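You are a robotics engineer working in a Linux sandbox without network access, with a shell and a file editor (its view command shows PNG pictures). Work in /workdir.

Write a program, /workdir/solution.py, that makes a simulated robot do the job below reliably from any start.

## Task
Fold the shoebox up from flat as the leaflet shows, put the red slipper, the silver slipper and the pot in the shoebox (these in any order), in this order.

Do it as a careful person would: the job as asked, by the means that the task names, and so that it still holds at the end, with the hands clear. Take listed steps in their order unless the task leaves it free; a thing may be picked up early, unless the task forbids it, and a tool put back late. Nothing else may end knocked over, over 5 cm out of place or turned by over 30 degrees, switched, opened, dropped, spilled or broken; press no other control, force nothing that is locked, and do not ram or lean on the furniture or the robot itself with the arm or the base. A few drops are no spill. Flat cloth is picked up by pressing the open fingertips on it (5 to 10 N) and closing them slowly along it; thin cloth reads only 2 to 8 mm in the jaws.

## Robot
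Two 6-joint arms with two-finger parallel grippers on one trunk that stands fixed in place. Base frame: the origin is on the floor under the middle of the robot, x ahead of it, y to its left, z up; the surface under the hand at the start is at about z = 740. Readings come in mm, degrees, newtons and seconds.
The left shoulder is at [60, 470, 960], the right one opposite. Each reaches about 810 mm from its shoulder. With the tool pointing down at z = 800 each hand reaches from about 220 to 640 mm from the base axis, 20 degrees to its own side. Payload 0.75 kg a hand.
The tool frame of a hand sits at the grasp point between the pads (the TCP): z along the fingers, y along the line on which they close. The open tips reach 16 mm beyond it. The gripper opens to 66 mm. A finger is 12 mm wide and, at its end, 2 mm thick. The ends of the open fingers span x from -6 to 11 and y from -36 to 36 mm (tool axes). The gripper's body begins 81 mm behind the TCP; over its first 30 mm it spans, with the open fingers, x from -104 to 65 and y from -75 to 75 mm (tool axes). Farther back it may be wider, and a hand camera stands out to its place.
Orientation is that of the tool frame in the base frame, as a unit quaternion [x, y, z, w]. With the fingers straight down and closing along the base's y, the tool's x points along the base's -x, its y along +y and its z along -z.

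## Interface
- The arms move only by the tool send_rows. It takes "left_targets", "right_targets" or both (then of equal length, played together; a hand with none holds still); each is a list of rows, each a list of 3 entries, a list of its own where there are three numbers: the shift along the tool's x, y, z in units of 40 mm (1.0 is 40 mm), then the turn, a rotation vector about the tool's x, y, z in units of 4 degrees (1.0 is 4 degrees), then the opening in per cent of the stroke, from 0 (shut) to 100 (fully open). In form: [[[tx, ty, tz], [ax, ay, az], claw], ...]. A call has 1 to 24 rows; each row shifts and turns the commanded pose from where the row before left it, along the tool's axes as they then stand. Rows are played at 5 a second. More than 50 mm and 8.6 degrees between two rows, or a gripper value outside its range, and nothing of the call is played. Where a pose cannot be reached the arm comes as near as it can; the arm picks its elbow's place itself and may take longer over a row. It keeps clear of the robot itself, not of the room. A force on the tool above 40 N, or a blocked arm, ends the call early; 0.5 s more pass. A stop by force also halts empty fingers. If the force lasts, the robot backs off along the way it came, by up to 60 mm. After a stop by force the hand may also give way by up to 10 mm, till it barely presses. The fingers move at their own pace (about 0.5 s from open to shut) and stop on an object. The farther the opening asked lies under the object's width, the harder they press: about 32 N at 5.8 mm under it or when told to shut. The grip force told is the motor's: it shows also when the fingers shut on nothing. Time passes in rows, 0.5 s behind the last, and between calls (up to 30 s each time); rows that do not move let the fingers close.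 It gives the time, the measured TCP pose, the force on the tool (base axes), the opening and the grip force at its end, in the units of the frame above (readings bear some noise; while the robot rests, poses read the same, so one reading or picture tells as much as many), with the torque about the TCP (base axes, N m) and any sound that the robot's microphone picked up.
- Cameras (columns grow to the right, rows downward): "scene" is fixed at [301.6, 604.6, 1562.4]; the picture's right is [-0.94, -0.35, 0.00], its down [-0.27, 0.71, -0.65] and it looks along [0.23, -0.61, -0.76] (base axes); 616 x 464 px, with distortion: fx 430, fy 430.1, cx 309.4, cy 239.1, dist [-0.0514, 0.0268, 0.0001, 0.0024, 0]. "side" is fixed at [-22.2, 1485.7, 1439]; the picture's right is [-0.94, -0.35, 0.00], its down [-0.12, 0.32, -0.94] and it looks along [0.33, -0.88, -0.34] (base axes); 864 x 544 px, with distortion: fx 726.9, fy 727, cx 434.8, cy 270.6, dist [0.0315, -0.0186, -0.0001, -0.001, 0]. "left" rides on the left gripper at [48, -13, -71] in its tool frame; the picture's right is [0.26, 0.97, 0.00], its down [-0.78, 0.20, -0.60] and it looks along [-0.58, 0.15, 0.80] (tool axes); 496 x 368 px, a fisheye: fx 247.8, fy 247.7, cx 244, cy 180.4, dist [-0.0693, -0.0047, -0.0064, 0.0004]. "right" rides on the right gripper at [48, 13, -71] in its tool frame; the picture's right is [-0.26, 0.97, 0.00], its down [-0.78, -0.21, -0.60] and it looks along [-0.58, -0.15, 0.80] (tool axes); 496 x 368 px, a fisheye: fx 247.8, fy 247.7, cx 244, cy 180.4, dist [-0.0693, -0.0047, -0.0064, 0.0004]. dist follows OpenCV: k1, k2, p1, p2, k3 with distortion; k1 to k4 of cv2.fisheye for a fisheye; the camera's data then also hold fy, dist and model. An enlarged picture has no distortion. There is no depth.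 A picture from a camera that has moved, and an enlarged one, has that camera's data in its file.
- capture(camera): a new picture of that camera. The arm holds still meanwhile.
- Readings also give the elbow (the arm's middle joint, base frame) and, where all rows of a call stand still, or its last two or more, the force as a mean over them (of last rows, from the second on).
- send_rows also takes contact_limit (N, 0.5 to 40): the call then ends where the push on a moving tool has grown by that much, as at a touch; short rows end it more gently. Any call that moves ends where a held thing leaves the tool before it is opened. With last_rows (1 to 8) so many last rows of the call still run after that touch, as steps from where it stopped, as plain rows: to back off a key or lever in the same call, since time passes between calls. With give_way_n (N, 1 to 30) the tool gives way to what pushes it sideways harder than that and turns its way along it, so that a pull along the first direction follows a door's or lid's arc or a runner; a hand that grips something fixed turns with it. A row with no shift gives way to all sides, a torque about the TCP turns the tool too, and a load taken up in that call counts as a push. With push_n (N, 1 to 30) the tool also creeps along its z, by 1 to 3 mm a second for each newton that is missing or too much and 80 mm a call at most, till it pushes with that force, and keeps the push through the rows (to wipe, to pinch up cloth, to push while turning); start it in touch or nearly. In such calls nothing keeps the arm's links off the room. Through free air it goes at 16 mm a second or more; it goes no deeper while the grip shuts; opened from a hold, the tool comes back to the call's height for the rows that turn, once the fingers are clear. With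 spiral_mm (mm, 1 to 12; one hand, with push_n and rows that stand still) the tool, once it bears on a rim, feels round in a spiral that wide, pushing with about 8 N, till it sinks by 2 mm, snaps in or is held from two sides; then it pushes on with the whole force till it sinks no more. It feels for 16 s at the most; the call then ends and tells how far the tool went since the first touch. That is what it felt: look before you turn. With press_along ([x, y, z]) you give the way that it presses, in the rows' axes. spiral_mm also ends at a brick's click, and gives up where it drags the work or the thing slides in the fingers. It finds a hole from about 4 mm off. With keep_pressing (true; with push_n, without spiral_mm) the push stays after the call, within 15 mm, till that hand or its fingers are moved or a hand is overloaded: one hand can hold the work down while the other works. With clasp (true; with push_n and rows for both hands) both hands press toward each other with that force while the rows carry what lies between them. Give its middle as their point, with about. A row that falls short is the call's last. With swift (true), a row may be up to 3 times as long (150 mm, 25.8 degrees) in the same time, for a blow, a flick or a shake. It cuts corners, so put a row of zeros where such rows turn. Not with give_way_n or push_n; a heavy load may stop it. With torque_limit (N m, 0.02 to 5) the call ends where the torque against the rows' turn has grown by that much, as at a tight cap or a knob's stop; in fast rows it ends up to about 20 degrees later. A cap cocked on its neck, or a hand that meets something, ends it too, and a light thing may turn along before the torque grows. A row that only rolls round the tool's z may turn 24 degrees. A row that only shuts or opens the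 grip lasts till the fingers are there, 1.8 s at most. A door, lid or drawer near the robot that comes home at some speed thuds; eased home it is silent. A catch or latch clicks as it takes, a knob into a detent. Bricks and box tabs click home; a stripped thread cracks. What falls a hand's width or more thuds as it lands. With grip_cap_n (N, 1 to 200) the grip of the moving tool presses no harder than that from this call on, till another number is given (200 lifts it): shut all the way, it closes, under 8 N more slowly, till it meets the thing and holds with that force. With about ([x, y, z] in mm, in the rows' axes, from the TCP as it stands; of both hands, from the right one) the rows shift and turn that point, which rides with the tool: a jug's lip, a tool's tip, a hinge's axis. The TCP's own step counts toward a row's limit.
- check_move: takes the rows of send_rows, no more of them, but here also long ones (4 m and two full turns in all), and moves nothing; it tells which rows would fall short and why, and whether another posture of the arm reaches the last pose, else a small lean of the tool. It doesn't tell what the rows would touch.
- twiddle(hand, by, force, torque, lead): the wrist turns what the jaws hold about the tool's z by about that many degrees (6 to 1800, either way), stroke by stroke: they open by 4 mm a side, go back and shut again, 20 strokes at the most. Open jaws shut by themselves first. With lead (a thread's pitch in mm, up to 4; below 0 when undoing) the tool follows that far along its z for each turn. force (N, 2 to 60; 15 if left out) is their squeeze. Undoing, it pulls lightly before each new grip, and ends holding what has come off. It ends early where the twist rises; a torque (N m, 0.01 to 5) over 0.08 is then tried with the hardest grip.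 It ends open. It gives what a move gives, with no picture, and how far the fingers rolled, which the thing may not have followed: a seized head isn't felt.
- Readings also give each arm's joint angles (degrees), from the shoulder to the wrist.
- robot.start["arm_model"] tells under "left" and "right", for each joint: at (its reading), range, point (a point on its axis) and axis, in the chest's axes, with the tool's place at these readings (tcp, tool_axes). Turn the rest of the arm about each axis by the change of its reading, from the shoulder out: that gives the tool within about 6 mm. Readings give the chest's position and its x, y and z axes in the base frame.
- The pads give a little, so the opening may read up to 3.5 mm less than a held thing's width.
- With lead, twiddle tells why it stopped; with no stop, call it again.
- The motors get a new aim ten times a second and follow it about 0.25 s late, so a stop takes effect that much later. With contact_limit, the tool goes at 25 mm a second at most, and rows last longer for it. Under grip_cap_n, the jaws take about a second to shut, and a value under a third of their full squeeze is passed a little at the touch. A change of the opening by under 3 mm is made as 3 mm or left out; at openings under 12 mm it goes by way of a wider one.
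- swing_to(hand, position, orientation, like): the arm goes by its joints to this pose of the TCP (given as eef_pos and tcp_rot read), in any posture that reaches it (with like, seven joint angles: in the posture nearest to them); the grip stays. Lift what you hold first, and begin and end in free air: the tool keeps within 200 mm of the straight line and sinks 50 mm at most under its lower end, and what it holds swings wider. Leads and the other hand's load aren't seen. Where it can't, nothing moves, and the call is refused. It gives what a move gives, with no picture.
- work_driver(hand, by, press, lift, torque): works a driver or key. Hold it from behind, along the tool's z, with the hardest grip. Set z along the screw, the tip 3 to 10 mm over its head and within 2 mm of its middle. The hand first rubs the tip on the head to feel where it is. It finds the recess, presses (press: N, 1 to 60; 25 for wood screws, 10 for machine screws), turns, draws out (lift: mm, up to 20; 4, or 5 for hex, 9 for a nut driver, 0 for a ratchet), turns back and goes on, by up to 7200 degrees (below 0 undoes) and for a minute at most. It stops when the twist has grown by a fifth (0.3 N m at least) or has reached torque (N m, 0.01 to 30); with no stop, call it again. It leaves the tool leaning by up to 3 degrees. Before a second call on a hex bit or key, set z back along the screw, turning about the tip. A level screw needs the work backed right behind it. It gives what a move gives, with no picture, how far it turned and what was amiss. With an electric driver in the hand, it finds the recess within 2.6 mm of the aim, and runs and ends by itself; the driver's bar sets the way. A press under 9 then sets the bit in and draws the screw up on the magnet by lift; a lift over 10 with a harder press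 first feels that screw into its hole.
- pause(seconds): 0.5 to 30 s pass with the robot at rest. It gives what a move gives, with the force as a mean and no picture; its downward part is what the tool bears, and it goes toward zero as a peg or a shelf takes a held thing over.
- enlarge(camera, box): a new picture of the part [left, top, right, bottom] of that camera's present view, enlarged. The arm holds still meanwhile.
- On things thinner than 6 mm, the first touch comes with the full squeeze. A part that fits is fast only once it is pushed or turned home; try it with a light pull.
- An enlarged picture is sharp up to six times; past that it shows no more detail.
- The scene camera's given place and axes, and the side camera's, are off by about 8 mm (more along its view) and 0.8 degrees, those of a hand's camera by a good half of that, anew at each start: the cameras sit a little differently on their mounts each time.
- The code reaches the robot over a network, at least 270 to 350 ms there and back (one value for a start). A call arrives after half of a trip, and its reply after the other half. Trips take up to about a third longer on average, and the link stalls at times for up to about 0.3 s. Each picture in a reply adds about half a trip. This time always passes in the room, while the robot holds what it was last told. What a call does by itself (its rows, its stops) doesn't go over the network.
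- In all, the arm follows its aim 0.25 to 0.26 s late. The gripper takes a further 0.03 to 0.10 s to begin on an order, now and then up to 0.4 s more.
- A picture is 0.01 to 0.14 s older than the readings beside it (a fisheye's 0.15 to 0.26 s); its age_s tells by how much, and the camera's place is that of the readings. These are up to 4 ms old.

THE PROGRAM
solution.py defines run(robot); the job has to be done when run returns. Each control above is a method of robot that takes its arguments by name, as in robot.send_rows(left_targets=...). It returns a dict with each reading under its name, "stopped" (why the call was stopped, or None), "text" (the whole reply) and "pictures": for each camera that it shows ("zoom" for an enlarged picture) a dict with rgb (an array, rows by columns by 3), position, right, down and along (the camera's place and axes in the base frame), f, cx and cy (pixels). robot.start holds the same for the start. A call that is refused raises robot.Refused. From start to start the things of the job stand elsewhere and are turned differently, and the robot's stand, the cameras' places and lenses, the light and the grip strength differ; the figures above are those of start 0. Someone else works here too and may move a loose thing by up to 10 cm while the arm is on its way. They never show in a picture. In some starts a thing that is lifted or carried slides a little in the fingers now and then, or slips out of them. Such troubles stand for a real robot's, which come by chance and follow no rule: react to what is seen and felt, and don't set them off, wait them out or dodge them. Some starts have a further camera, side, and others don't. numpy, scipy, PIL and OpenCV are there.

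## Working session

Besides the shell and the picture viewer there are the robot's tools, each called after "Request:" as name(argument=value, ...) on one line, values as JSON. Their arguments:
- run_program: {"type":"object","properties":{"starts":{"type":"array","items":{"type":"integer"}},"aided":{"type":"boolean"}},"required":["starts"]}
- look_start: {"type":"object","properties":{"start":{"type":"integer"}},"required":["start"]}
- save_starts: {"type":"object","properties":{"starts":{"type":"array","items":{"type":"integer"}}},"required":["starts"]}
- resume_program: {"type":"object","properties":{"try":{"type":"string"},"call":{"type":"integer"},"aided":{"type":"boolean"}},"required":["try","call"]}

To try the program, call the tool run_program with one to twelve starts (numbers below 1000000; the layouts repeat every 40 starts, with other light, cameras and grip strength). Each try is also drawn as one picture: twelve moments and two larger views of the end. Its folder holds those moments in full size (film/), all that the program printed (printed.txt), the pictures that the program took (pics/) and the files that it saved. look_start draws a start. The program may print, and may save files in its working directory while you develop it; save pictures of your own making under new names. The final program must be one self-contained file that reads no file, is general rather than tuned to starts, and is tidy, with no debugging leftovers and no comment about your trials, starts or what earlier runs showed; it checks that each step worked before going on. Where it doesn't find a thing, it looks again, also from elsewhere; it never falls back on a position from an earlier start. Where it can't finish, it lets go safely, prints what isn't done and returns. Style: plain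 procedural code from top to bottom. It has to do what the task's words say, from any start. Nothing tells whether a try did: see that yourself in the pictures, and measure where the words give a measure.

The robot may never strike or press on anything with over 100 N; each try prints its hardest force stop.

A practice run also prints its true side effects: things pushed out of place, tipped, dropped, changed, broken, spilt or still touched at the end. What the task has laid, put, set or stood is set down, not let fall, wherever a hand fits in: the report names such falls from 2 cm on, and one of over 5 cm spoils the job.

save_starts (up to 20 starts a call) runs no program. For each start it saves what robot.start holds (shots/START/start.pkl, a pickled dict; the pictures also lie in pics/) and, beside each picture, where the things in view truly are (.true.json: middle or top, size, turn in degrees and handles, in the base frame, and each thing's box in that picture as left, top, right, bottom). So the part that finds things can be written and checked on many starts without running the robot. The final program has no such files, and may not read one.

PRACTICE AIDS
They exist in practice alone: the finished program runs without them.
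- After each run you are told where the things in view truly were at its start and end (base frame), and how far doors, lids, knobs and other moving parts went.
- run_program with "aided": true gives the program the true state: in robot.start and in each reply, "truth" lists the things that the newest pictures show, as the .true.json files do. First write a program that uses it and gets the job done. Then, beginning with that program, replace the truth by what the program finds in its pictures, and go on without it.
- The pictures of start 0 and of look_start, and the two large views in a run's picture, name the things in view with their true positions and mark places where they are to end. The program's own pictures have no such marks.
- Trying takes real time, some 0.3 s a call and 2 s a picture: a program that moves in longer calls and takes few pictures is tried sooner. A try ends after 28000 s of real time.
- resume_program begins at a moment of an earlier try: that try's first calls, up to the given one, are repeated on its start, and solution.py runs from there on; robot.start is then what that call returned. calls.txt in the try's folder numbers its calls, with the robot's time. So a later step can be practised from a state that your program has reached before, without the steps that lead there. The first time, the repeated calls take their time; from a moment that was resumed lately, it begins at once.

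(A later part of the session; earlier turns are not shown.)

```bash
cd /workdir; ls; wc -l src/*.py; ls runs | tail -20; cat tools/sm.sh; cat tools/lg.sh
```

```text
dev
pics
runs
shots
solution.py
src
start0
tools
view
  362 src/a_base.py
  375 src/b_see.py
  234 src/c_look.py
  203 src/d_fold.py
  134 src/e_plan.py
  143 src/f_pack.py
   88 src/g_run.py
 1539 total
037_start2
037_start33
038_start13
038_start2
038_start24
038_start39
039_start39
040_start39
041_start39
042_start39
043_start13
043_start2
043_start24
043_start8
044_start2
044_start41
044_start43
044_start44
044_start46
044_start57
#!/bin/bash
# summary of stages
for d in /workdir/runs/$1_start*; do echo "== $(basename $d) $(grep '^#' $d/log.txt | tail -1 | cut -d' ' -f1,2)"; grep -E 'HALTED|STOP|click|PRINT|thud|REFUSED|out of reach' $d/log.txt | grep -v 'held thing' | sed -E 's/ +/ /g; s/; the commanded.*//; s/stopped in //' | cut -c1-${2:-170}; grep '^<' $d/log.txt | tail -1 | sed -E 's/.*est//; s/ +/ /g' | cut -c1-170; done
#!/bin/bash
# lg.sh run from-pattern [lines]
sed -n "/$2/,\$p" /workdir/runs/$1/log.txt | grep -v -E 'swin +$|capt +$' | sed -E 's/ +/ /g; s/\[ /[/g; s/-0( |\])/0\1/g' | grep -v -E "${4:-zzzz}" | cut -c1-140 | head -${3:-80}
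```

```bash
cd /workdir; cat src/a_base.py
```

```text
"""Fold the shoebox as the leaflet shows, then put the two slippers and the pot in it.

Lengths are in mm, forces in N, joint angles in radians and all other angles in degrees.
The box frame has u across the box (away from the robot), v along it (to the left) and z up from the table.
"""
import re
from contextlib import suppress
from types import SimpleNamespace

import cv2
import numpy as np
from scipy.ndimage import distance_transform_edt, map_coordinates
from scipy.optimize import least_squares
from scipy.spatial.transform import Rotation

HANDS = ('left', 'right')
SIDE = {'left': 1, 'right': -1}
OTHER = {'left': 'right', 'right': 'left'}
U, V, W = np.eye(3)
TABLE = 740.0
TIP = 16.0
OPEN = 66.0
NO_FORCE = np.zeros(3)

S = SimpleNamespace()


class Stuck(Exception):
    """The job cannot go on."""


class Halted(Exception):
    """A move has ended early."""


# ---------------------------------------------------------------- geometry

def sin(degrees):
    return np.sin(np.radians(degrees))


def cos(degrees):
    return np.cos(np.radians(degrees))


def about_y(a):
    return np.array([[np.cos(a), 0, np.sin(a)], [0, 1, 0], [-np.sin(a), 0, np.cos(a)]])


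def about_z(a):
    return np.array([[np.cos(a), -np.sin(a), 0], [np.sin(a), np.cos(a), 0], [0, 0, 1]])


def heading(degrees):
    return np.array([cos(degrees), sin(degrees), 0])


def frame(rotation, position):
    T = np.eye(4)
    T[:3, :3], T[:3, 3] = rotation, position
    return T


def nudge(x):
    """The frame for a shift x[:3] and a rotation vector x[3:] in degrees."""
    return frame(Rotation.from_rotvec(np.radians(x[3:])).as_matrix(), x[:3])


def on_table(place):
    """The frame of a place (x, y, turn) on the table."""
    return frame(about_z(np.radians(place[2])), [place[0], place[1], TABLE])


def apply(T, points):
    return np.asarray(points, float) @ T[:3, :3].T + T[:3, 3]


def shifted(T, shift):
    return frame(T[:3, :3], T[:3, 3] + shift)


def tool_pose(point, along, across, offset=0.0):
    """The tool pose with the fingers along `along`, closing along `across`, and `point` level with
    the fingertips, `offset` from their middle."""
    z = along / np.linalg.norm(along)
    y = across - z * (across @ z)
    y = y / np.linalg.norm(y)
    return frame(np.column_stack([np.cross(y, z), y, z]), np.asarray(point, float) - y * offset - z * TIP)


def step_count(A, B, mm, degrees):
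    turn = np.degrees(Rotation.from_matrix(B[:3, :3] @ A[:3, :3].T).magnitude())
    return max(1, int(np.ceil(max(np.linalg.norm(B[:3, 3] - A[:3, 3]) / mm, turn / degrees) - 1e-6)))


def between(A, B, share):
    turn = Rotation.from_matrix(B[:3, :3] @ A[:3, :3].T).as_rotvec()
    return frame(Rotation.from_rotvec(turn * share).as_matrix() @ A[:3, :3], A[:3, 3] + (B[:3, 3] - A[:3, 3]) * share)


# ---------------------------------------------------------------- the arms

SHOULDER = {hand: np.array([60, 470 * SIDE[hand], 960.0]) for hand in HANDS}
UPPER_ARM, FOREARM, WRIST_TO_TCP, ELBOW_OFFSET = 305.85, 300.0, 199.8, np.radians(11.23)
JOINT_LOW = np.radians([-170, -100, 6, -170, -100, -168])
JOINT_HIGH = np.radians([170, 67, 172, 170, 120, 168])
REACH = 578.0
# The platform that carries the arms: its front edge and its top, with a margin.
PLATFORM_X, PLATFORM_Z = 178.0, 865.0
# Outer points of a hand in its tool frame: the rail, the camera and the housing opposite the camera.
HAND_HULL = np.array([[0, 75, -81], [0, -75, -81], [66, 25, -65], [66, -25, -65], [-104, 22, -81], [-104, -22, -81],
                      [0, 38, TIP], [0, -38, TIP], [0, 0, -WRIST_TO_TCP]])
# Joint stiffness (N m per radian), and how far a joint rests off its aim (degrees), at no load and per N m of it.
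STIFFNESS = np.array([210, 330, 300, 85, 85, 15.0])
SAG, SAG_PER_LOAD = np.array([0, 0, 0, 0, -0.1, -0.1]), np.array([0, -0.19, -0.09, -0.69, -0.64, 0])
DRAG, DRAG_PER_LOAD = np.array([0.16, 0.63, 0.39, 0.16, 0.2, 0.24]), np.array([0, 0.07, 0, 0.2, 0.19, 0])


def chain(hand, q):
    """The tool pose at the joint angles q, a point on each joint's axis, and the axes."""
    s, shoulder = SIDE[hand], SHOULDER[hand]
    base = about_z(-s * q[0])
    elbow = shoulder + base @ about_y(q[1] + ELBOW_OFFSET) @ W * UPPER_ARM
    forearm = base @ about_y(q[1] + q[2])
    wrist = elbow + forearm @ W * FOREARM
    rolled = forearm @ about_z(-s * q[3])
    tool = rolled @ about_y(q[4]) @ about_z(-s * q[5])
    points = np.array([shoulder, shoulder, elbow, wrist, wrist, wrist])
    axes = np.array([-s * W, base @ V, base @ V, -s * forearm @ W, rolled @ V, -s * tool @ W])
    return frame(tool, wrist + tool @ W * WRIST_TO_TCP), points, axes


def wrist_reach(hand, T):
    return T[..., :3, 3] - T[..., :3, 2] * WRIST_TO_TCP - SHOULDER[hand]


def joints_for(hand, T):
    """The joint angles for one tool pose or an array of them."""
    s = SIDE[hand]
    x, y, z = np.moveaxis(wrist_reach(hand, T), -1, 0)
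    azimuth, out = np.arctan2(y, x), np.hypot(x, y)
    bend = np.arccos(np.clip((out ** 2 + z ** 2 - UPPER_ARM ** 2 - FOREARM ** 2) / (2 * UPPER_ARM * FOREARM), -1, 1))
    raised = np.arctan2(out, z) - np.arctan2(FOREARM * np.sin(bend), UPPER_ARM + FOREARM * np.cos(bend))
    pitch = raised + bend
    ca, sa, cp, sp = np.cos(azimuth), np.sin(azimuth), np.cos(pitch), np.sin(pitch)
    forearm = np.moveaxis(np.array([[ca * cp, sa * cp, -sp], [-sa, ca, 0 * ca], [ca * sp, sa * sp, cp]]), (0, 1), (-2, -1))
    M = forearm @ T[..., :3, :3]
    return np.stack([-s * azimuth, raised - ELBOW_OFFSET, bend + ELBOW_OFFSET, -s * np.arctan2(M[..., 1, 2], M[..., 0, 2]),
                     np.arccos(np.clip(M[..., 2, 2], -1, 1)), -s * np.arctan2(M[..., 2, 1], -M[..., 2, 0])], -1)


def slack(hand, T):
    """By how much (about mm) the arm can hold these poses within its reach and joints, clear of its platform."""
    q = joints_for(hand, T)
    hull = T[..., :3, :3] @ HAND_HULL.T + T[..., :3, 3:]
    return np.min([REACH - np.linalg.norm(wrist_reach(hand, T), axis=-1),
                   2 * np.degrees(np.minimum(q - JOINT_LOW, JOINT_HIGH - q).min(-1)),
                   2 * (np.degrees(q[..., 4]) - 8),
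                   np.maximum(hull[..., 0, :] - PLATFORM_X, hull[..., 2, :] - PLATFORM_Z).min(-1)], axis=0)


def command_for(hand, q, sense, force=NO_FORCE):
    """The pose to command so that the soft joints rest at q and the fingertips push with `force`.
    `sense` (-1 to 1) is the way that each joint last moved, against its friction."""
    T, points, axes = chain(hand, q)

    def torques(at, push):
        return (axes * np.cross(at - points, push)).sum(1) / 1000

    weight = torques(apply(T, [-8, 0, 80 - WRIST_TO_TCP]), -8.83 * W)
    weight[:3] += torques((points[2] + points[3]) / 2, -6.87 * W)[:3]
    weight[:2] += torques((points[1] + points[2]) / 2, -7.85 * W)[:2]
    lag = SAG + SAG_PER_LOAD * weight + sense * (DRAG + DRAG_PER_LOAD * abs(weight))
    return chain(hand, q + np.radians(lag) + torques(apply(T, W * TIP), force) / STIFFNESS)[0]


def true_pose(hand, q, errors=None):
    """Where the tool truly is at the readings q. The errors are six joint offsets, six of the arm's
    base and six of the camera's mount."""
    errors = S.arm[hand].errors if errors is None else errors
    return base_error(errors) @ chain(hand, q + np.radians(errors[:6]))[0]


def base_error(errors):
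    middle = on_table([400, 0, 0])
    return middle @ nudge(errors[6:12]) @ np.linalg.inv(middle)


def readings_for(hand, T):
    errors = S.arm[hand].errors
    return joints_for(hand, np.linalg.inv(base_error(errors)) @ T) - np.radians(errors[:6])


def read_pose(hand):
    return frame(Rotation.from_quat(S.reply[hand + '_tcp_rot']).as_matrix(), S.reply[hand + '_eef_pos'])


def here(hand):
    return true_pose(hand, joints_for(hand, read_pose(hand)))


def opening(hand):
    return S.reply[hand + '_opening']


# ---------------------------------------------------------------- moving

def way(pose=None, jaws=None, force=None):
    """A waypoint. What is left out stays as it was."""
    return pose, jaws, force


def take_stock(hand):
    """Go on from where the hand is, pushing on nothing."""
    arm = S.arm[hand]
    arm.q, arm.sense, arm.force = joints_for(hand, read_pose(hand)), np.zeros(6), NO_FORCE
    arm.goal = true_pose(hand, arm.q)
    arm.aim = arm.command = command_for(hand, arm.q, 0)


def plan_commands(hand, waypoints, mm, degrees):
    """The commanded poses and openings that lead the true tool through the waypoints."""
    arm, commands = S.arm[hand], []
    for pose, jaws, force in waypoints:
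        pose = arm.goal if pose is None else pose
        jaws = arm.jaws if jaws is None else jaws
        force = arm.force if force is None else force
        if min(jaws, arm.jaws) < 12:
            arm.jaws = jaws
        count = max(step_count(arm.goal, pose, mm, degrees), int(np.linalg.norm(force - arm.force) / 6))
        for share in np.arange(1, count + 1) / count:
            q = readings_for(hand, between(arm.goal, pose, share))
            arm.sense, arm.q = np.clip(arm.sense + np.degrees(q - arm.q) / 0.06, -1, 1), q
            commands.append((command_for(hand, q, arm.sense, arm.force + (force - arm.force) * share),
                             arm.jaws + (jaws - arm.jaws) * share))
        arm.goal, arm.jaws, arm.force = pose, jaws, force
    return commands


def rows_for(commands):
    """Rows for each hand from its present command on, of equal number, and the command after each row."""
    rows, after = {hand: [] for hand in commands}, {hand: [S.arm[hand].command] for hand in commands}
    for k in range(max(map(len, commands.values()))):
        ends = {hand: c[min(k, len(c) - 1)] for hand, c in commands.items()}
        count = max(step_count(after[hand][-1], end[0], 45, 8) for hand, end in ends.items())
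        for hand, (pose, jaws) in ends.items():
            start = after[hand][-1]
            for share in np.arange(1, count + 1) / count:
                after[hand].append(between(start, pose, share))
                step = np.linalg.inv(after[hand][-2]) @ after[hand][-1]
                turn = np.degrees(Rotation.from_matrix(step[:3, :3]).as_rotvec())
                rows[hand].append([(step[:3, 3] / 40).tolist(), (turn / 4).tolist(), float(np.clip(jaws / OPEN * 100, 0, 100))])
    return rows, after


def note(reply):
    """Keep a reply, and tell why its move ended early. A stop takes the push off both arms."""
    S.reply = reply
    S.heard += reply.get('heard') or ''
    if reply['stopped']:
        for hand in HANDS:
            S.arm[hand].command = command_for(hand, joints_for(hand, read_pose(hand)), 0)
    return reply['stopped'] or ('out of reach' if 'out of reach' in reply['text'] else None)


def play(commands, persist, **options):
    """Send the commands. With `persist`, go on when something springs out of the jaws."""
    for hand in HANDS:
        arm = S.arm[hand]
        if hand not in commands and arm.force.any() and not np.allclose(arm.command, arm.aim):
            rows = rows_for({hand: [(arm.aim, arm.jaws)]})[0][hand]
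            arm.command = arm.aim
            if note(S.robot.send_rows(**{hand + '_targets': rows})):
                arm.aim = arm.command
    rows, after = rows_for(commands)
    for first in range(0, len(next(iter(rows.values()))), 24):
        for hand in rows:
            S.arm[hand].command = after[hand][min(first + 24, len(rows[hand]))]
        stop = note(S.robot.send_rows(**{hand + '_targets': r[first:first + 24] for hand, r in rows.items()}, **options))
        if stop and persist and 'held thing' in stop:
            done = first + int(re.search(r'row (\d+)', stop).group(1))
            rest = {hand: [(pose, row[2] / 100 * OPEN) for pose, row in zip(after[hand][done:], rows[hand][done - 1:])]
                    for hand in rows}
            return play(rest, persist - 1, **options)
        if stop:
            for hand in rows:
                take_stock(hand)
            raise Halted(stop)


def move_both(paths, mm=15, degrees=7, wait=0, persist=6, **options):
    """Lead the hands through their waypoints, by at most `mm` and `degrees` a row."""
    commands = {}
    for hand, waypoints in paths.items():
        commands[hand] = plan_commands(hand, waypoints, mm, degrees)
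        commands[hand] += commands[hand][-1:] * wait
        S.arm[hand].aim = commands[hand][-1][0]
    play(commands, persist, **options)


def move(hand, *waypoints, **options):
    move_both({hand: waypoints}, **options)


def swing(hand, T):
    """Go to T through free air by the joints. False if the robot finds no way."""
    arm = S.arm[hand]
    q = readings_for(hand, T)
    sense = np.clip(np.degrees(q - arm.q) / 0.5, -1, 1)
    command = command_for(hand, q, sense)
    try:
        reply = S.robot.swing_to(hand=hand, position=command[:3, 3].tolist(), like=np.insert(np.degrees(q), 2, 0).tolist(),
                                 orientation=Rotation.from_matrix(command[:3, :3]).as_quat().tolist())
    except S.robot.Refused:
        return False
    arm.q, arm.sense, arm.goal, arm.force, arm.command, arm.aim = q, sense, T, NO_FORCE, command, command
    if note(reply):
        take_stock(hand)
        return False
    return True


def lifted(T, height):
    """T, raised if need be so that its fingertips are `height` over the table."""
    return shifted(T, W * max(0, TABLE + TIP + height - T[2, 3]))


def rise(hand, height=110):
    """Stop pushing and lift the fingertips to this height."""
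    arm = S.arm[hand]
    for _ in range(3):
        if arm.goal[2, 3] < TABLE + TIP + height - 1 or arm.force.any():
            with suppress(Halted):
                move(hand, way(force=NO_FORCE), way(lifted(arm.goal, 20)), way(lifted(arm.goal, height)), mm=22)


def let_go(hand, jaws=30):
    """Open the jaws where they are, and rise."""
    with suppress(Halted):
        move(hand, way(jaws=max(jaws, opening(hand)), force=NO_FORCE), wait=2, grip_cap_n=200)
    rise(hand)


def rest_pose(hand):
    return tool_pose([330, 380 * SIDE[hand], TABLE + 220], -W, V)


def travel(hand, T, jaws=None, height=110):
    """Rise, and swing to a pose over T."""
    rise(hand, height)
    if jaws is not None and abs(jaws - S.arm[hand].jaws) > 1:
        move(hand, way(jaws=jaws), grip_cap_n=200)
    if not (swing(hand, lifted(T, height)) or swing(hand, rest_pose(hand)) and swing(hand, lifted(T, height))):
        raise Halted(f'the {hand} arm cannot get to its place')


def park(hand):
    if not np.allclose(S.arm[hand].goal, rest_pose(hand)):
        with suppress(Halted):
            travel(hand, rest_pose(hand))
```

```bash
cd /workdir; cat src/b_see.py
```

```text
# ---------------------------------------------------------------- pictures

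# The map of the table: its near right corner, its size in cells and the size of a cell.
MAP_X, MAP_Y, MAP_SHAPE, CELL = 60.0, -720.0, (200, 360), 4.0


def picture(camera):
    """A new picture, with the camera's best known pose."""
    shot = S.robot.capture(camera=camera)['pictures'][camera]
    light = np.log(cv2.GaussianBlur(shot['rgb'].astype(np.float32), (0, 0), 0.7) + 8)
    view = SimpleNamespace(camera=camera, lens=shot, pose=camera_frame(shot), light=light)
    view.magenta = light[..., 0] + light[..., 2] - 2 * light[..., 1]
    view.lit = light[..., 0] > np.percentile(light[..., 0], 80) - 1.15
    if camera in HANDS:
        view.q = joints_for(camera, view.pose @ np.linalg.inv(S.arm[camera].mount))
        view.pose = camera_pose(camera, view.q, S.arm[camera].errors)
    return view


def camera_frame(shot):
    axes = np.column_stack([shot['right'], shot['down'], shot['along']])
    return frame(Rotation.from_matrix(axes).as_matrix(), shot['position'])


def camera_pose(hand, q, errors):
    return true_pose(hand, q, errors) @ nudge(errors[12:]) @ S.arm[hand].mount


def pixels(view, points, pose=None):
    """Where points of the base frame show in the picture; far outside it if they do not."""
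    lens, pose = view.lens, view.pose if pose is None else pose
    x, y, z = np.moveaxis((points - pose[:3, 3]) @ pose[:3, :3], -1, 0)
    k = lens.get('dist', np.zeros(5))
    angle = np.arctan2(np.hypot(x, y), z)
    if lens.get('model') == 'fisheye':
        scale = angle * np.polyval([k[3], k[2], k[1], k[0], 1], angle ** 2) / (np.hypot(x, y) + 1e-9)
        a, b, unseen = x * scale, y * scale, angle > 1.0
    else:
        a, b, unseen = x / np.maximum(z, 1), y / np.maximum(z, 1), angle > 0.85
        r2 = a * a + b * b
        gain = np.polyval([k[4], k[1], k[0], 1], r2)
        a, b = a * gain + 2 * k[2] * a * b + k[3] * (r2 + 2 * a * a), b * gain + 2 * k[3] * a * b + k[2] * (r2 + 2 * b * b)
    place = np.stack([lens['f'] * a + lens['cx'], lens.get('fy', lens['f']) * b + lens['cy']], -1)
    place[unseen] = -1000
    return place


def sample(image, places, outside=0.0):
    return map_coordinates(image.astype(np.float32), [places[..., 1], places[..., 0]], order=1, cval=outside)


def disc(radius):
    return cv2.getStructuringElement(cv2.MORPH_ELLIPSE, (2 * radius + 1, 2 * radius + 1))


def map_points():
    i, j = np.indices(MAP_SHAPE)
    return np.stack([MAP_X + i * CELL, MAP_Y + j * CELL, np.full(MAP_SHAPE, TABLE)], -1)


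def on_map(layer, points):
    """The values of a map at points of the base frame."""
    return map_coordinates(layer, [(points[..., 0] - MAP_X) / CELL, (points[..., 1] - MAP_Y) / CELL], order=1, mode='nearest')


# ---------------------------------------------------------------- the box

CARD = 1.7
HALF_WIDTH, HALF_LENGTH, EAR_HINGE, WALL = 76.0, 105.7, 103.4, 57.0
WALL_EDGE, FLAP_EDGE = 133.2, 223.0
WALL_NAME = {-1: 'front', 1: 'back'}


def box_panels():
    """Each panel of the blank: its parent, the direction in which it leaves it, its hinge's distance
    from the middle, and its outline as it lies flat, beginning at one end of the hinge."""
    panels = {'floor': (None, U, 0, [(-76, -105.7), (76, -105.7), (76, 105.7), (-76, 105.7)])}
    ear = np.array([(131.7, 103.4), (128.5, 152), (116, 174.3), (82, 174.3), (78.3, 170.5), (78.3, 103.4)])
    for across, wall in WALL_NAME.items():
        outline = np.array([(76, -103.4), (133.2, -103.4), (133.2, 103.4), (76, 103.4)]) * [across, 1]
        panels[wall] = ('floor', U * across, HALF_WIDTH, outline)
        for hand, s in SIDE.items():
            panels[f'{hand} {wall} ear'] = (wall, V * s, EAR_HINGE, ear * [across, s])
    for hand, s in SIDE.items():
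        parent = 'floor'
        for name, near, far, wide, narrow in (('outer', 105.7, 162.7, 77.2, 77.2), ('top', 162.7, 167.6, 74.5, 74.5),
                                              ('inner', 167.6, 223, 74.5, 71)):
            outline = np.array([(wide, near), (narrow, far), (-narrow, far), (-wide, near)]) * [1, s]
            panels[f'{hand} {name}'] = (parent, V * s, near, outline)
            parent = f'{hand} {name}'
    return {name: SimpleNamespace(parent=parent, out=out, hinge=hinge, outline=np.c_[outline, np.zeros(len(outline))])
            for name, (parent, out, hinge, outline) in panels.items()}


PANELS = box_panels()


def panel_frames(place, folds):
    """For each panel, the frame that carries its flat outline to where it stands."""
    frames = {}
    for name, panel in PANELS.items():
        if panel.parent is None:
            frames[name] = shifted(on_table(place), W * CARD / 2)
        else:
            turn = Rotation.from_rotvec(np.cross(panel.out, W) * np.radians(folds[name])).as_matrix()
            frames[name] = frames[panel.parent] @ frame(turn, (np.eye(3) - turn) @ panel.out * panel.hinge)
    return frames


def faces(eye, place, folds):
    """As panel_frames, for the face of each panel that is turned to the eye."""
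    return {name: shifted(T, T[:3, 2] * CARD / 2 * np.sign((eye - T[:3, 3]) @ T[:3, 2]))
            for name, T in panel_frames(place, folds).items()}


def cast(eye, points):
    """The points of the table that these points hide from the eye."""
    return (eye + (points - eye) * ((eye[2] - TABLE) / (eye[2] - points[..., 2:])))[..., :2]


def shadow(eye, place, folds, cell, size):
    """The part of the table that the box hides from the eye, as a square map round the box's middle."""
    mask = np.zeros((size, size), np.uint8)
    for name, T in faces(eye, place, folds).items():
        corners = (cast(eye, apply(T, PANELS[name].outline)) - place[:2]) / cell + size // 2
        cv2.fillConvexPoly(mask, np.round(corners[:, ::-1] * 16).astype(np.int32), 1, shift=4)
    return mask


def box_cover(points, place, folds, eye):
    """Whether the box hides these points of the table from the eye."""
    cells = np.moveaxis(points[..., :2] - place[:2], -1, 0) / 2 + 250
    return map_coordinates(shadow(eye, place, folds, 2.0, 500), cells, order=0)


def edge_marks(name):
    """Marks along a flat panel's edges: each a point, one beside it on the edge and one inside the panel."""
    outline, marks = PANELS[name].outline, []
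    for a, b in zip(outline, np.roll(outline, -1, 0)):
        length = np.linalg.norm(b - a)
        if length < 9:
            continue
        along = (b - a) / length
        inward = np.cross(W, along) * np.sign(np.cross(W, along) @ (outline.mean(0) - a))
        for point in a + np.linspace(2.5, length - 2.5, int(length / 4))[:, None] * along:
            tab = abs(point[1]) > FLAP_EDGE - 1 and 24 < abs(point[0]) < 57
            if not tab:
                marks.append([point, point + along, point + inward])
    return np.array(marks)


MARKS = {name: edge_marks(name) for name in PANELS}


def outline_marks(eye, place, folds):
    """For each panel, the marks that the eye sees against the table."""
    mask, chosen = shadow(eye, place, folds, 1.0, 900), {}
    for name, T in faces(eye, place, folds).items():
        point, beside, inside = np.moveaxis(cast(eye, apply(T, MARKS[name])), 1, 0)
        normal = (beside - point)[:, ::-1] * [1, -1]
        length = np.linalg.norm(normal, axis=1)
        normal /= length[:, None] + 1e-9
        depth = (normal * (inside - point)).sum(1)
        free = (abs(depth) > 0.2) & (length > 0.7)
        for distance in (3, 7):
            beyond = point - normal * np.sign(depth)[:, None] * distance - place[:2] + 450
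            free &= map_coordinates(mask, beyond.T, order=0) == 0
        chosen[name] = MARKS[name][free]
    return chosen


def search_box(views, place, folds, shift, turn):
    """The place within `shift` and `turn` of the given one where the box best covers the pink in the pictures."""
    size, best = 161, (-np.inf, place)
    pink = 0
    for view in views:
        evidence = np.clip((view.magenta - 0.05) / 0.1, -1, 1) * view.lit
        pink = pink + sample(evidence, pixels(view, map_points()))
    pink = np.pad(np.clip(pink, -1, 1), size // 2)
    near = np.linalg.norm(map_points()[..., :2] - place[:2], axis=-1) <= shift
    for angle in place[2] + np.arange(-turn, turn + 1, 3):
        mask = shadow(views[0].pose[:3, 3], np.r_[place[:2], angle], folds, CELL, size)
        template = 2.0 * mask - cv2.dilate(mask, np.ones((17, 17), np.uint8))
        score = np.where(near, cv2.matchTemplate(pink, template.astype(np.float32), cv2.TM_CCORR) / abs(template).sum(), -1)
        cell = np.unravel_index(score.argmax(), MAP_SHAPE)
        if score[cell] > best[0]:
            best = score[cell], np.r_[map_points()[cell][:2], angle]
    return best[1], best[0]


def fit_edges(view, project, spread, radii):
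    """Find the parameters x, of about the given spread, that lay the marks project(x) on the edges of the pink.
    Gives them, their covariance, and for each mark whether it could be seen and whether it lies on an edge."""
    x = np.zeros(len(spread))
    for radius in radii:
        point, beside, inside = np.moveaxis(project(x), 1, 0)
        normal = (beside - point)[:, ::-1] * [1, -1]
        normal /= np.linalg.norm(normal, axis=1, keepdims=True) + 1e-9
        normal *= -np.sign((normal * (inside - point)).sum(1, keepdims=True))
        offsets = np.arange(-radius - 1.5, radius + 1.6, 0.5)
        line = point[:, None] + normal[:, None] * offsets[:, None]
        magenta, lit = np.minimum(sample(view.magenta, line), 0.45), sample(view.lit, line) > 0.5
        visible = lit[:, 6:] & lit[:, :-6]
        fall = (magenta[:, :-6] - magenta[:, 6:]) * visible * (magenta[:, 6:] < 0.15)
        found = fall.max(1) > max(0.08, 0.4 * np.percentile(fall.max(1), 90))
        peak = np.maximum(fall - 0.6 * fall.max(1, keepdims=True), 0) * (abs(np.arange(fall.shape[1]) - fall.argmax(1)[:, None]) <= 4)
        target = point + normal * ((peak @ offsets[3:-3]) / (peak.sum(1) + 1e-9))[:, None]
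        prior = np.diag((max(1, radius / 2) / spread) ** 2)
        for _ in range(3):
            now = project(x)[:, 0]
            miss = ((now - target) * normal).sum(1)
            slope = np.stack([((project(x + step)[:, 0] - now) * normal).sum(1) / 0.05 for step in np.eye(len(x)) * 0.05], 1)
            weight = found * (abs(slope).max(1) < 100) / (1 + (miss / max(0.6, radius / 4)) ** 2)
            information = slope.T @ (slope * weight[:, None]) + prior
            x -= np.linalg.solve(information, slope.T @ (weight * miss) + prior @ x)
    return x, np.linalg.inv(information), visible.mean(1) > 0.8, found & (abs(miss) < 1.5)


# ---------------------------------------------------------------- finding the blank and calibrating the hands

# Poses for calibration: the camera's u, v and height over the blank, the way it faces, and the hand's lean
# toward that way and to the left of it. They are given for the left hand.
CALIBRATION_VIEWS = ((0, 170, 320, -90, 0, 0), (-30, 130, 290, 0, 10, 0), (0, 110, 290, 80, 20, 0), (-40, 60, 210, 45, 0, 22),
                     (0, 210, 220, -90, -22, 0), (-90, 100, 210, -30, -10, -20), (60, 140, 220, -140, 15, 20),
                     (40, 130, 300, -185, 15, 0))
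ERROR_SPREAD = np.array([0.4, 0.4, 0.4, 2, 2.5, 2, 5, 5, 2, 0.3, 0.3, 0.3, 4, 4, 4, 0.5, 0.5, 0.5])


def view_pose(hand, eye, facing, lean, side_lean=0):
    """A tool pose with the camera at `eye`, or as near to it as the arm can bring it."""
    back = W + np.tan(np.radians(lean)) * heading(facing) + np.tan(np.radians(side_lean)) * heading(facing + 90)
    T = tool_pose(NO_FORCE, -back, heading(facing + 90))
    T = shifted(T, eye - apply(T, S.arm[hand].mount[:3, 3]))
    shifts = np.array([r * heading(a) for r in range(0, 300, 10) for a in range(0, 360, 15)])
    poses = np.repeat(T[None], len(shifts), 0)
    poses[:, :3, 3] += shifts
    return poses[np.argmax(np.minimum(slack(hand, poses), 5))]


def find_blank():
    """Roughly where the flat blank lies."""
    views = [picture('scene')]
    for ahead, aside in ((350, 200), (450, 300), (300, 450)):
        for hand, s in SIDE.items():
            travel(hand, view_pose(hand, np.array([ahead, aside * s, TABLE + 360]), -80 * s, 5), OPEN)
            views.append(picture(hand))
            park(hand)
        place, score = search_box(views, np.array([400.0, 0, 0]), S.folds, 400, 90)
        if score > 0.4:
            return place
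    raise Stuck('the flat shoebox is not to be seen')


def measure_camera(view, place, radii):
    """The camera's pose in the frame of the flat blank, and its covariance; None if the blank does not show well."""
    view.pose = camera_pose(view.camera, view.q, S.arm[view.camera].errors)
    chosen = outline_marks(view.pose[:3, 3], place, S.folds)
    marks = apply(shifted(on_table(place), W * CARD), np.concatenate(list(chosen.values())))
    pivot = shifted(np.eye(4), W * 250)

    def pose(x):
        return view.pose @ pivot @ nudge(x) @ np.linalg.inv(pivot)

    x, covariance, visible, matched = fit_edges(view, lambda x: pixels(view, marks, pose(x)), np.repeat([1.2, 0.25], 3) * radii[0], radii)
    if matched.sum() < max(50, 0.5 * visible.sum()):
        return None
    return SimpleNamespace(view=view, pose=np.linalg.inv(on_table(place)) @ pose(x) @ pivot, pivot=pivot,
                           whiten=np.linalg.inv(np.linalg.cholesky(covariance + np.diag([0.5] * 3 + [0.1] * 3) ** 2)))


def fit_errors(sights):
    """Fit the blank's place and both arms' errors to the measured camera poses. Gives each sight's misfit."""
    def misfits(x):
        errors, rows = dict(zip(HANDS, x[3:].reshape(2, -1))), []
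        for sight in sights:
            hand = sight.view.camera
            off = np.linalg.inv(on_table(x[:3]) @ sight.pose) @ camera_pose(hand, sight.view.q, errors[hand]) @ sight.pivot
            rows.append(sight.whiten @ np.r_[off[:3, 3], np.degrees(Rotation.from_matrix(off[:3, :3]).as_rotvec())])
        return np.array(rows)

    start = np.r_[S.place, S.arm['left'].errors, S.arm['right'].errors]
    x = least_squares(lambda x: np.r_[misfits(x).ravel(), x[3:] / np.tile(ERROR_SPREAD, 2)], start,
                      loss='soft_l1', f_scale=2, max_nfev=12).x
    S.place = x[:3]
    for hand, errors in zip(HANDS, x[3:].reshape(2, -1)):
        S.arm[hand].errors = errors
        S.arm[hand].goal = true_pose(hand, S.arm[hand].q)
    return np.sqrt((misfits(x) ** 2).mean(1))


def calibrate():
    """Learn from pictures of the blank how far the hands truly are from their readings. Gives the pictures."""
    for _ in range(3):
        S.place, views, sights = find_blank(), [], []
        for hand, s in SIDE.items():
            for u, v, height, facing, lean, side_lean in CALIBRATION_VIEWS:
                eye = apply(on_table(S.place), [u, v * s, height])
                travel(hand, view_pose(hand, eye, facing * s, lean, side_lean * s))
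                views.append(picture(hand))
                sight = measure_camera(views[-1], search_box(views[-1:], S.place, S.folds, 120, 12)[0], (16, 12, 8, 5, 3, 3))
                if sight:
                    sights.append(sight)
                    if sum(other.view.camera == hand for other in sights) in (1, 3):
                        fit_errors(sights)
            park(hand)
        for _ in range(2):
            good = [sight for sight, misfit in zip(sights, fit_errors(sights)) if misfit < 2.5] if sights else []
            if good:
                fit_errors(good)
            sights = list(filter(None, (measure_camera(view, S.place, (8, 5, 3, 3)) for view in views)))
        if all(sum(sight.view.camera == hand for sight in good) >= 6 for hand in HANDS):
            return views
        for hand in HANDS:
            S.arm[hand].errors = np.zeros(18)
            S.arm[hand].goal = true_pose(hand, S.arm[hand].q)
    raise Stuck('the hands cannot be calibrated on the flat shoebox')


def map_table(views):
    """Map how far each point lies inside the table's near edge, and how far it lies from the leaflet."""
    points = map_points()
    blank = box_cover(points, S.place, S.folds, W * 1e5) > 0
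    near = np.linalg.norm(points[..., :2] - S.place[:2], axis=-1) < 380
    layers = []
    for view in views:
        place = pixels(view, points)
        lit = sample(view.lit, place) > 0.99
        red, green, blue = (sample(view.light[..., k], place) for k in range(3))
        if (blank & lit).any():
            yellow = green - blue - np.median((green - blue)[blank & lit])
            layer = [yellow / np.percentile(yellow[near & lit], 75), red - np.median(red[near & lit])]
            layers.append(np.ma.array(layer, mask=[~lit, ~lit]))
    wood, bright = np.ma.median(np.ma.array(layers), 0).filled(-1)
    y = np.arange(-500, 500, 10.0)

    def step_at(edge):
        line = np.stack([edge[0] + edge[1] * y, y], -1)
        return np.percentile(on_map(bright + 0.25 * wood, line + [5, 0]) - on_map(bright + 0.25 * wood, line - [5, 0]), 35)

    edges = np.array([(x, slope) for x in range(130, int(S.place[0]) - 60, 2) for slope in np.arange(-0.1, 0.1, 0.005)])
    steps = np.array([step_at(edge) for edge in edges])
    farthest = edges[steps >= min(0.07, steps.max()), 0].max()
    x, slope = edges[np.argmax(steps * (edges[:, 0] > farthest - 14))]
    S.inside_table = points[..., 0] - x - slope * points[..., 1]
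    other = (wood < 0.55) & (wood > -1) & (points[..., 0] > S.place[0]) & (cv2.dilate(np.uint8(blank), disc(1)) == 0)
    _, labels, stats, _ = cv2.connectedComponentsWithStats(cv2.morphologyEx(np.uint8(other), cv2.MORPH_OPEN, disc(7)))
    large = 1 + np.flatnonzero(stats[1:, cv2.CC_STAT_AREA] * CELL ** 2 > 15000)
    leaflet = cv2.dilate(np.uint8(np.isin(labels, large)), disc(5)) & other
    S.off_leaflet = (distance_transform_edt(1 - leaflet) - distance_transform_edt(leaflet)) * CELL


def mask_fingers(views):
    """Note the part of each hand's picture that its open fingers leave free: there the table shows its colours."""
    for hand in HANDS:
        count = 0
        for view in (view for view in views if view.camera == hand):
            colourful = np.ptp(view.light, axis=-1)
            count = count + (view.lit & (colourful > 0.5 * np.median(colourful[view.lit])))
        _, labels, stats, _ = cv2.connectedComponentsWithStats(cv2.morphologyEx(np.uint8(count >= 2), cv2.MORPH_OPEN, disc(4)))
        free = np.uint8(labels == 1 + stats[1:, cv2.CC_STAT_AREA].argmax())
        S.arm[hand].clear_view = cv2.erode(cv2.morphologyEx(free, cv2.MORPH_CLOSE, disc(9)), disc(4))


def begin(robot):
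    S.robot, S.reply, S.heard, S.arm = robot, robot.start, '', {}
    S.folds = {name: 0.0 for name in PANELS if name != 'floor'}
    S.creased, S.things, S.box_seen, S.doubt = {'front': OVERBEND, 'back': OVERBEND}, {}, True, None
    for hand in HANDS:
        mount = np.linalg.inv(read_pose(hand)) @ camera_frame(robot.start['pictures'][hand])
        S.arm[hand] = SimpleNamespace(mount=mount, errors=np.zeros(18), jaws=opening(hand))
        take_stock(hand)
    for hand in HANDS:
        park(hand)
```

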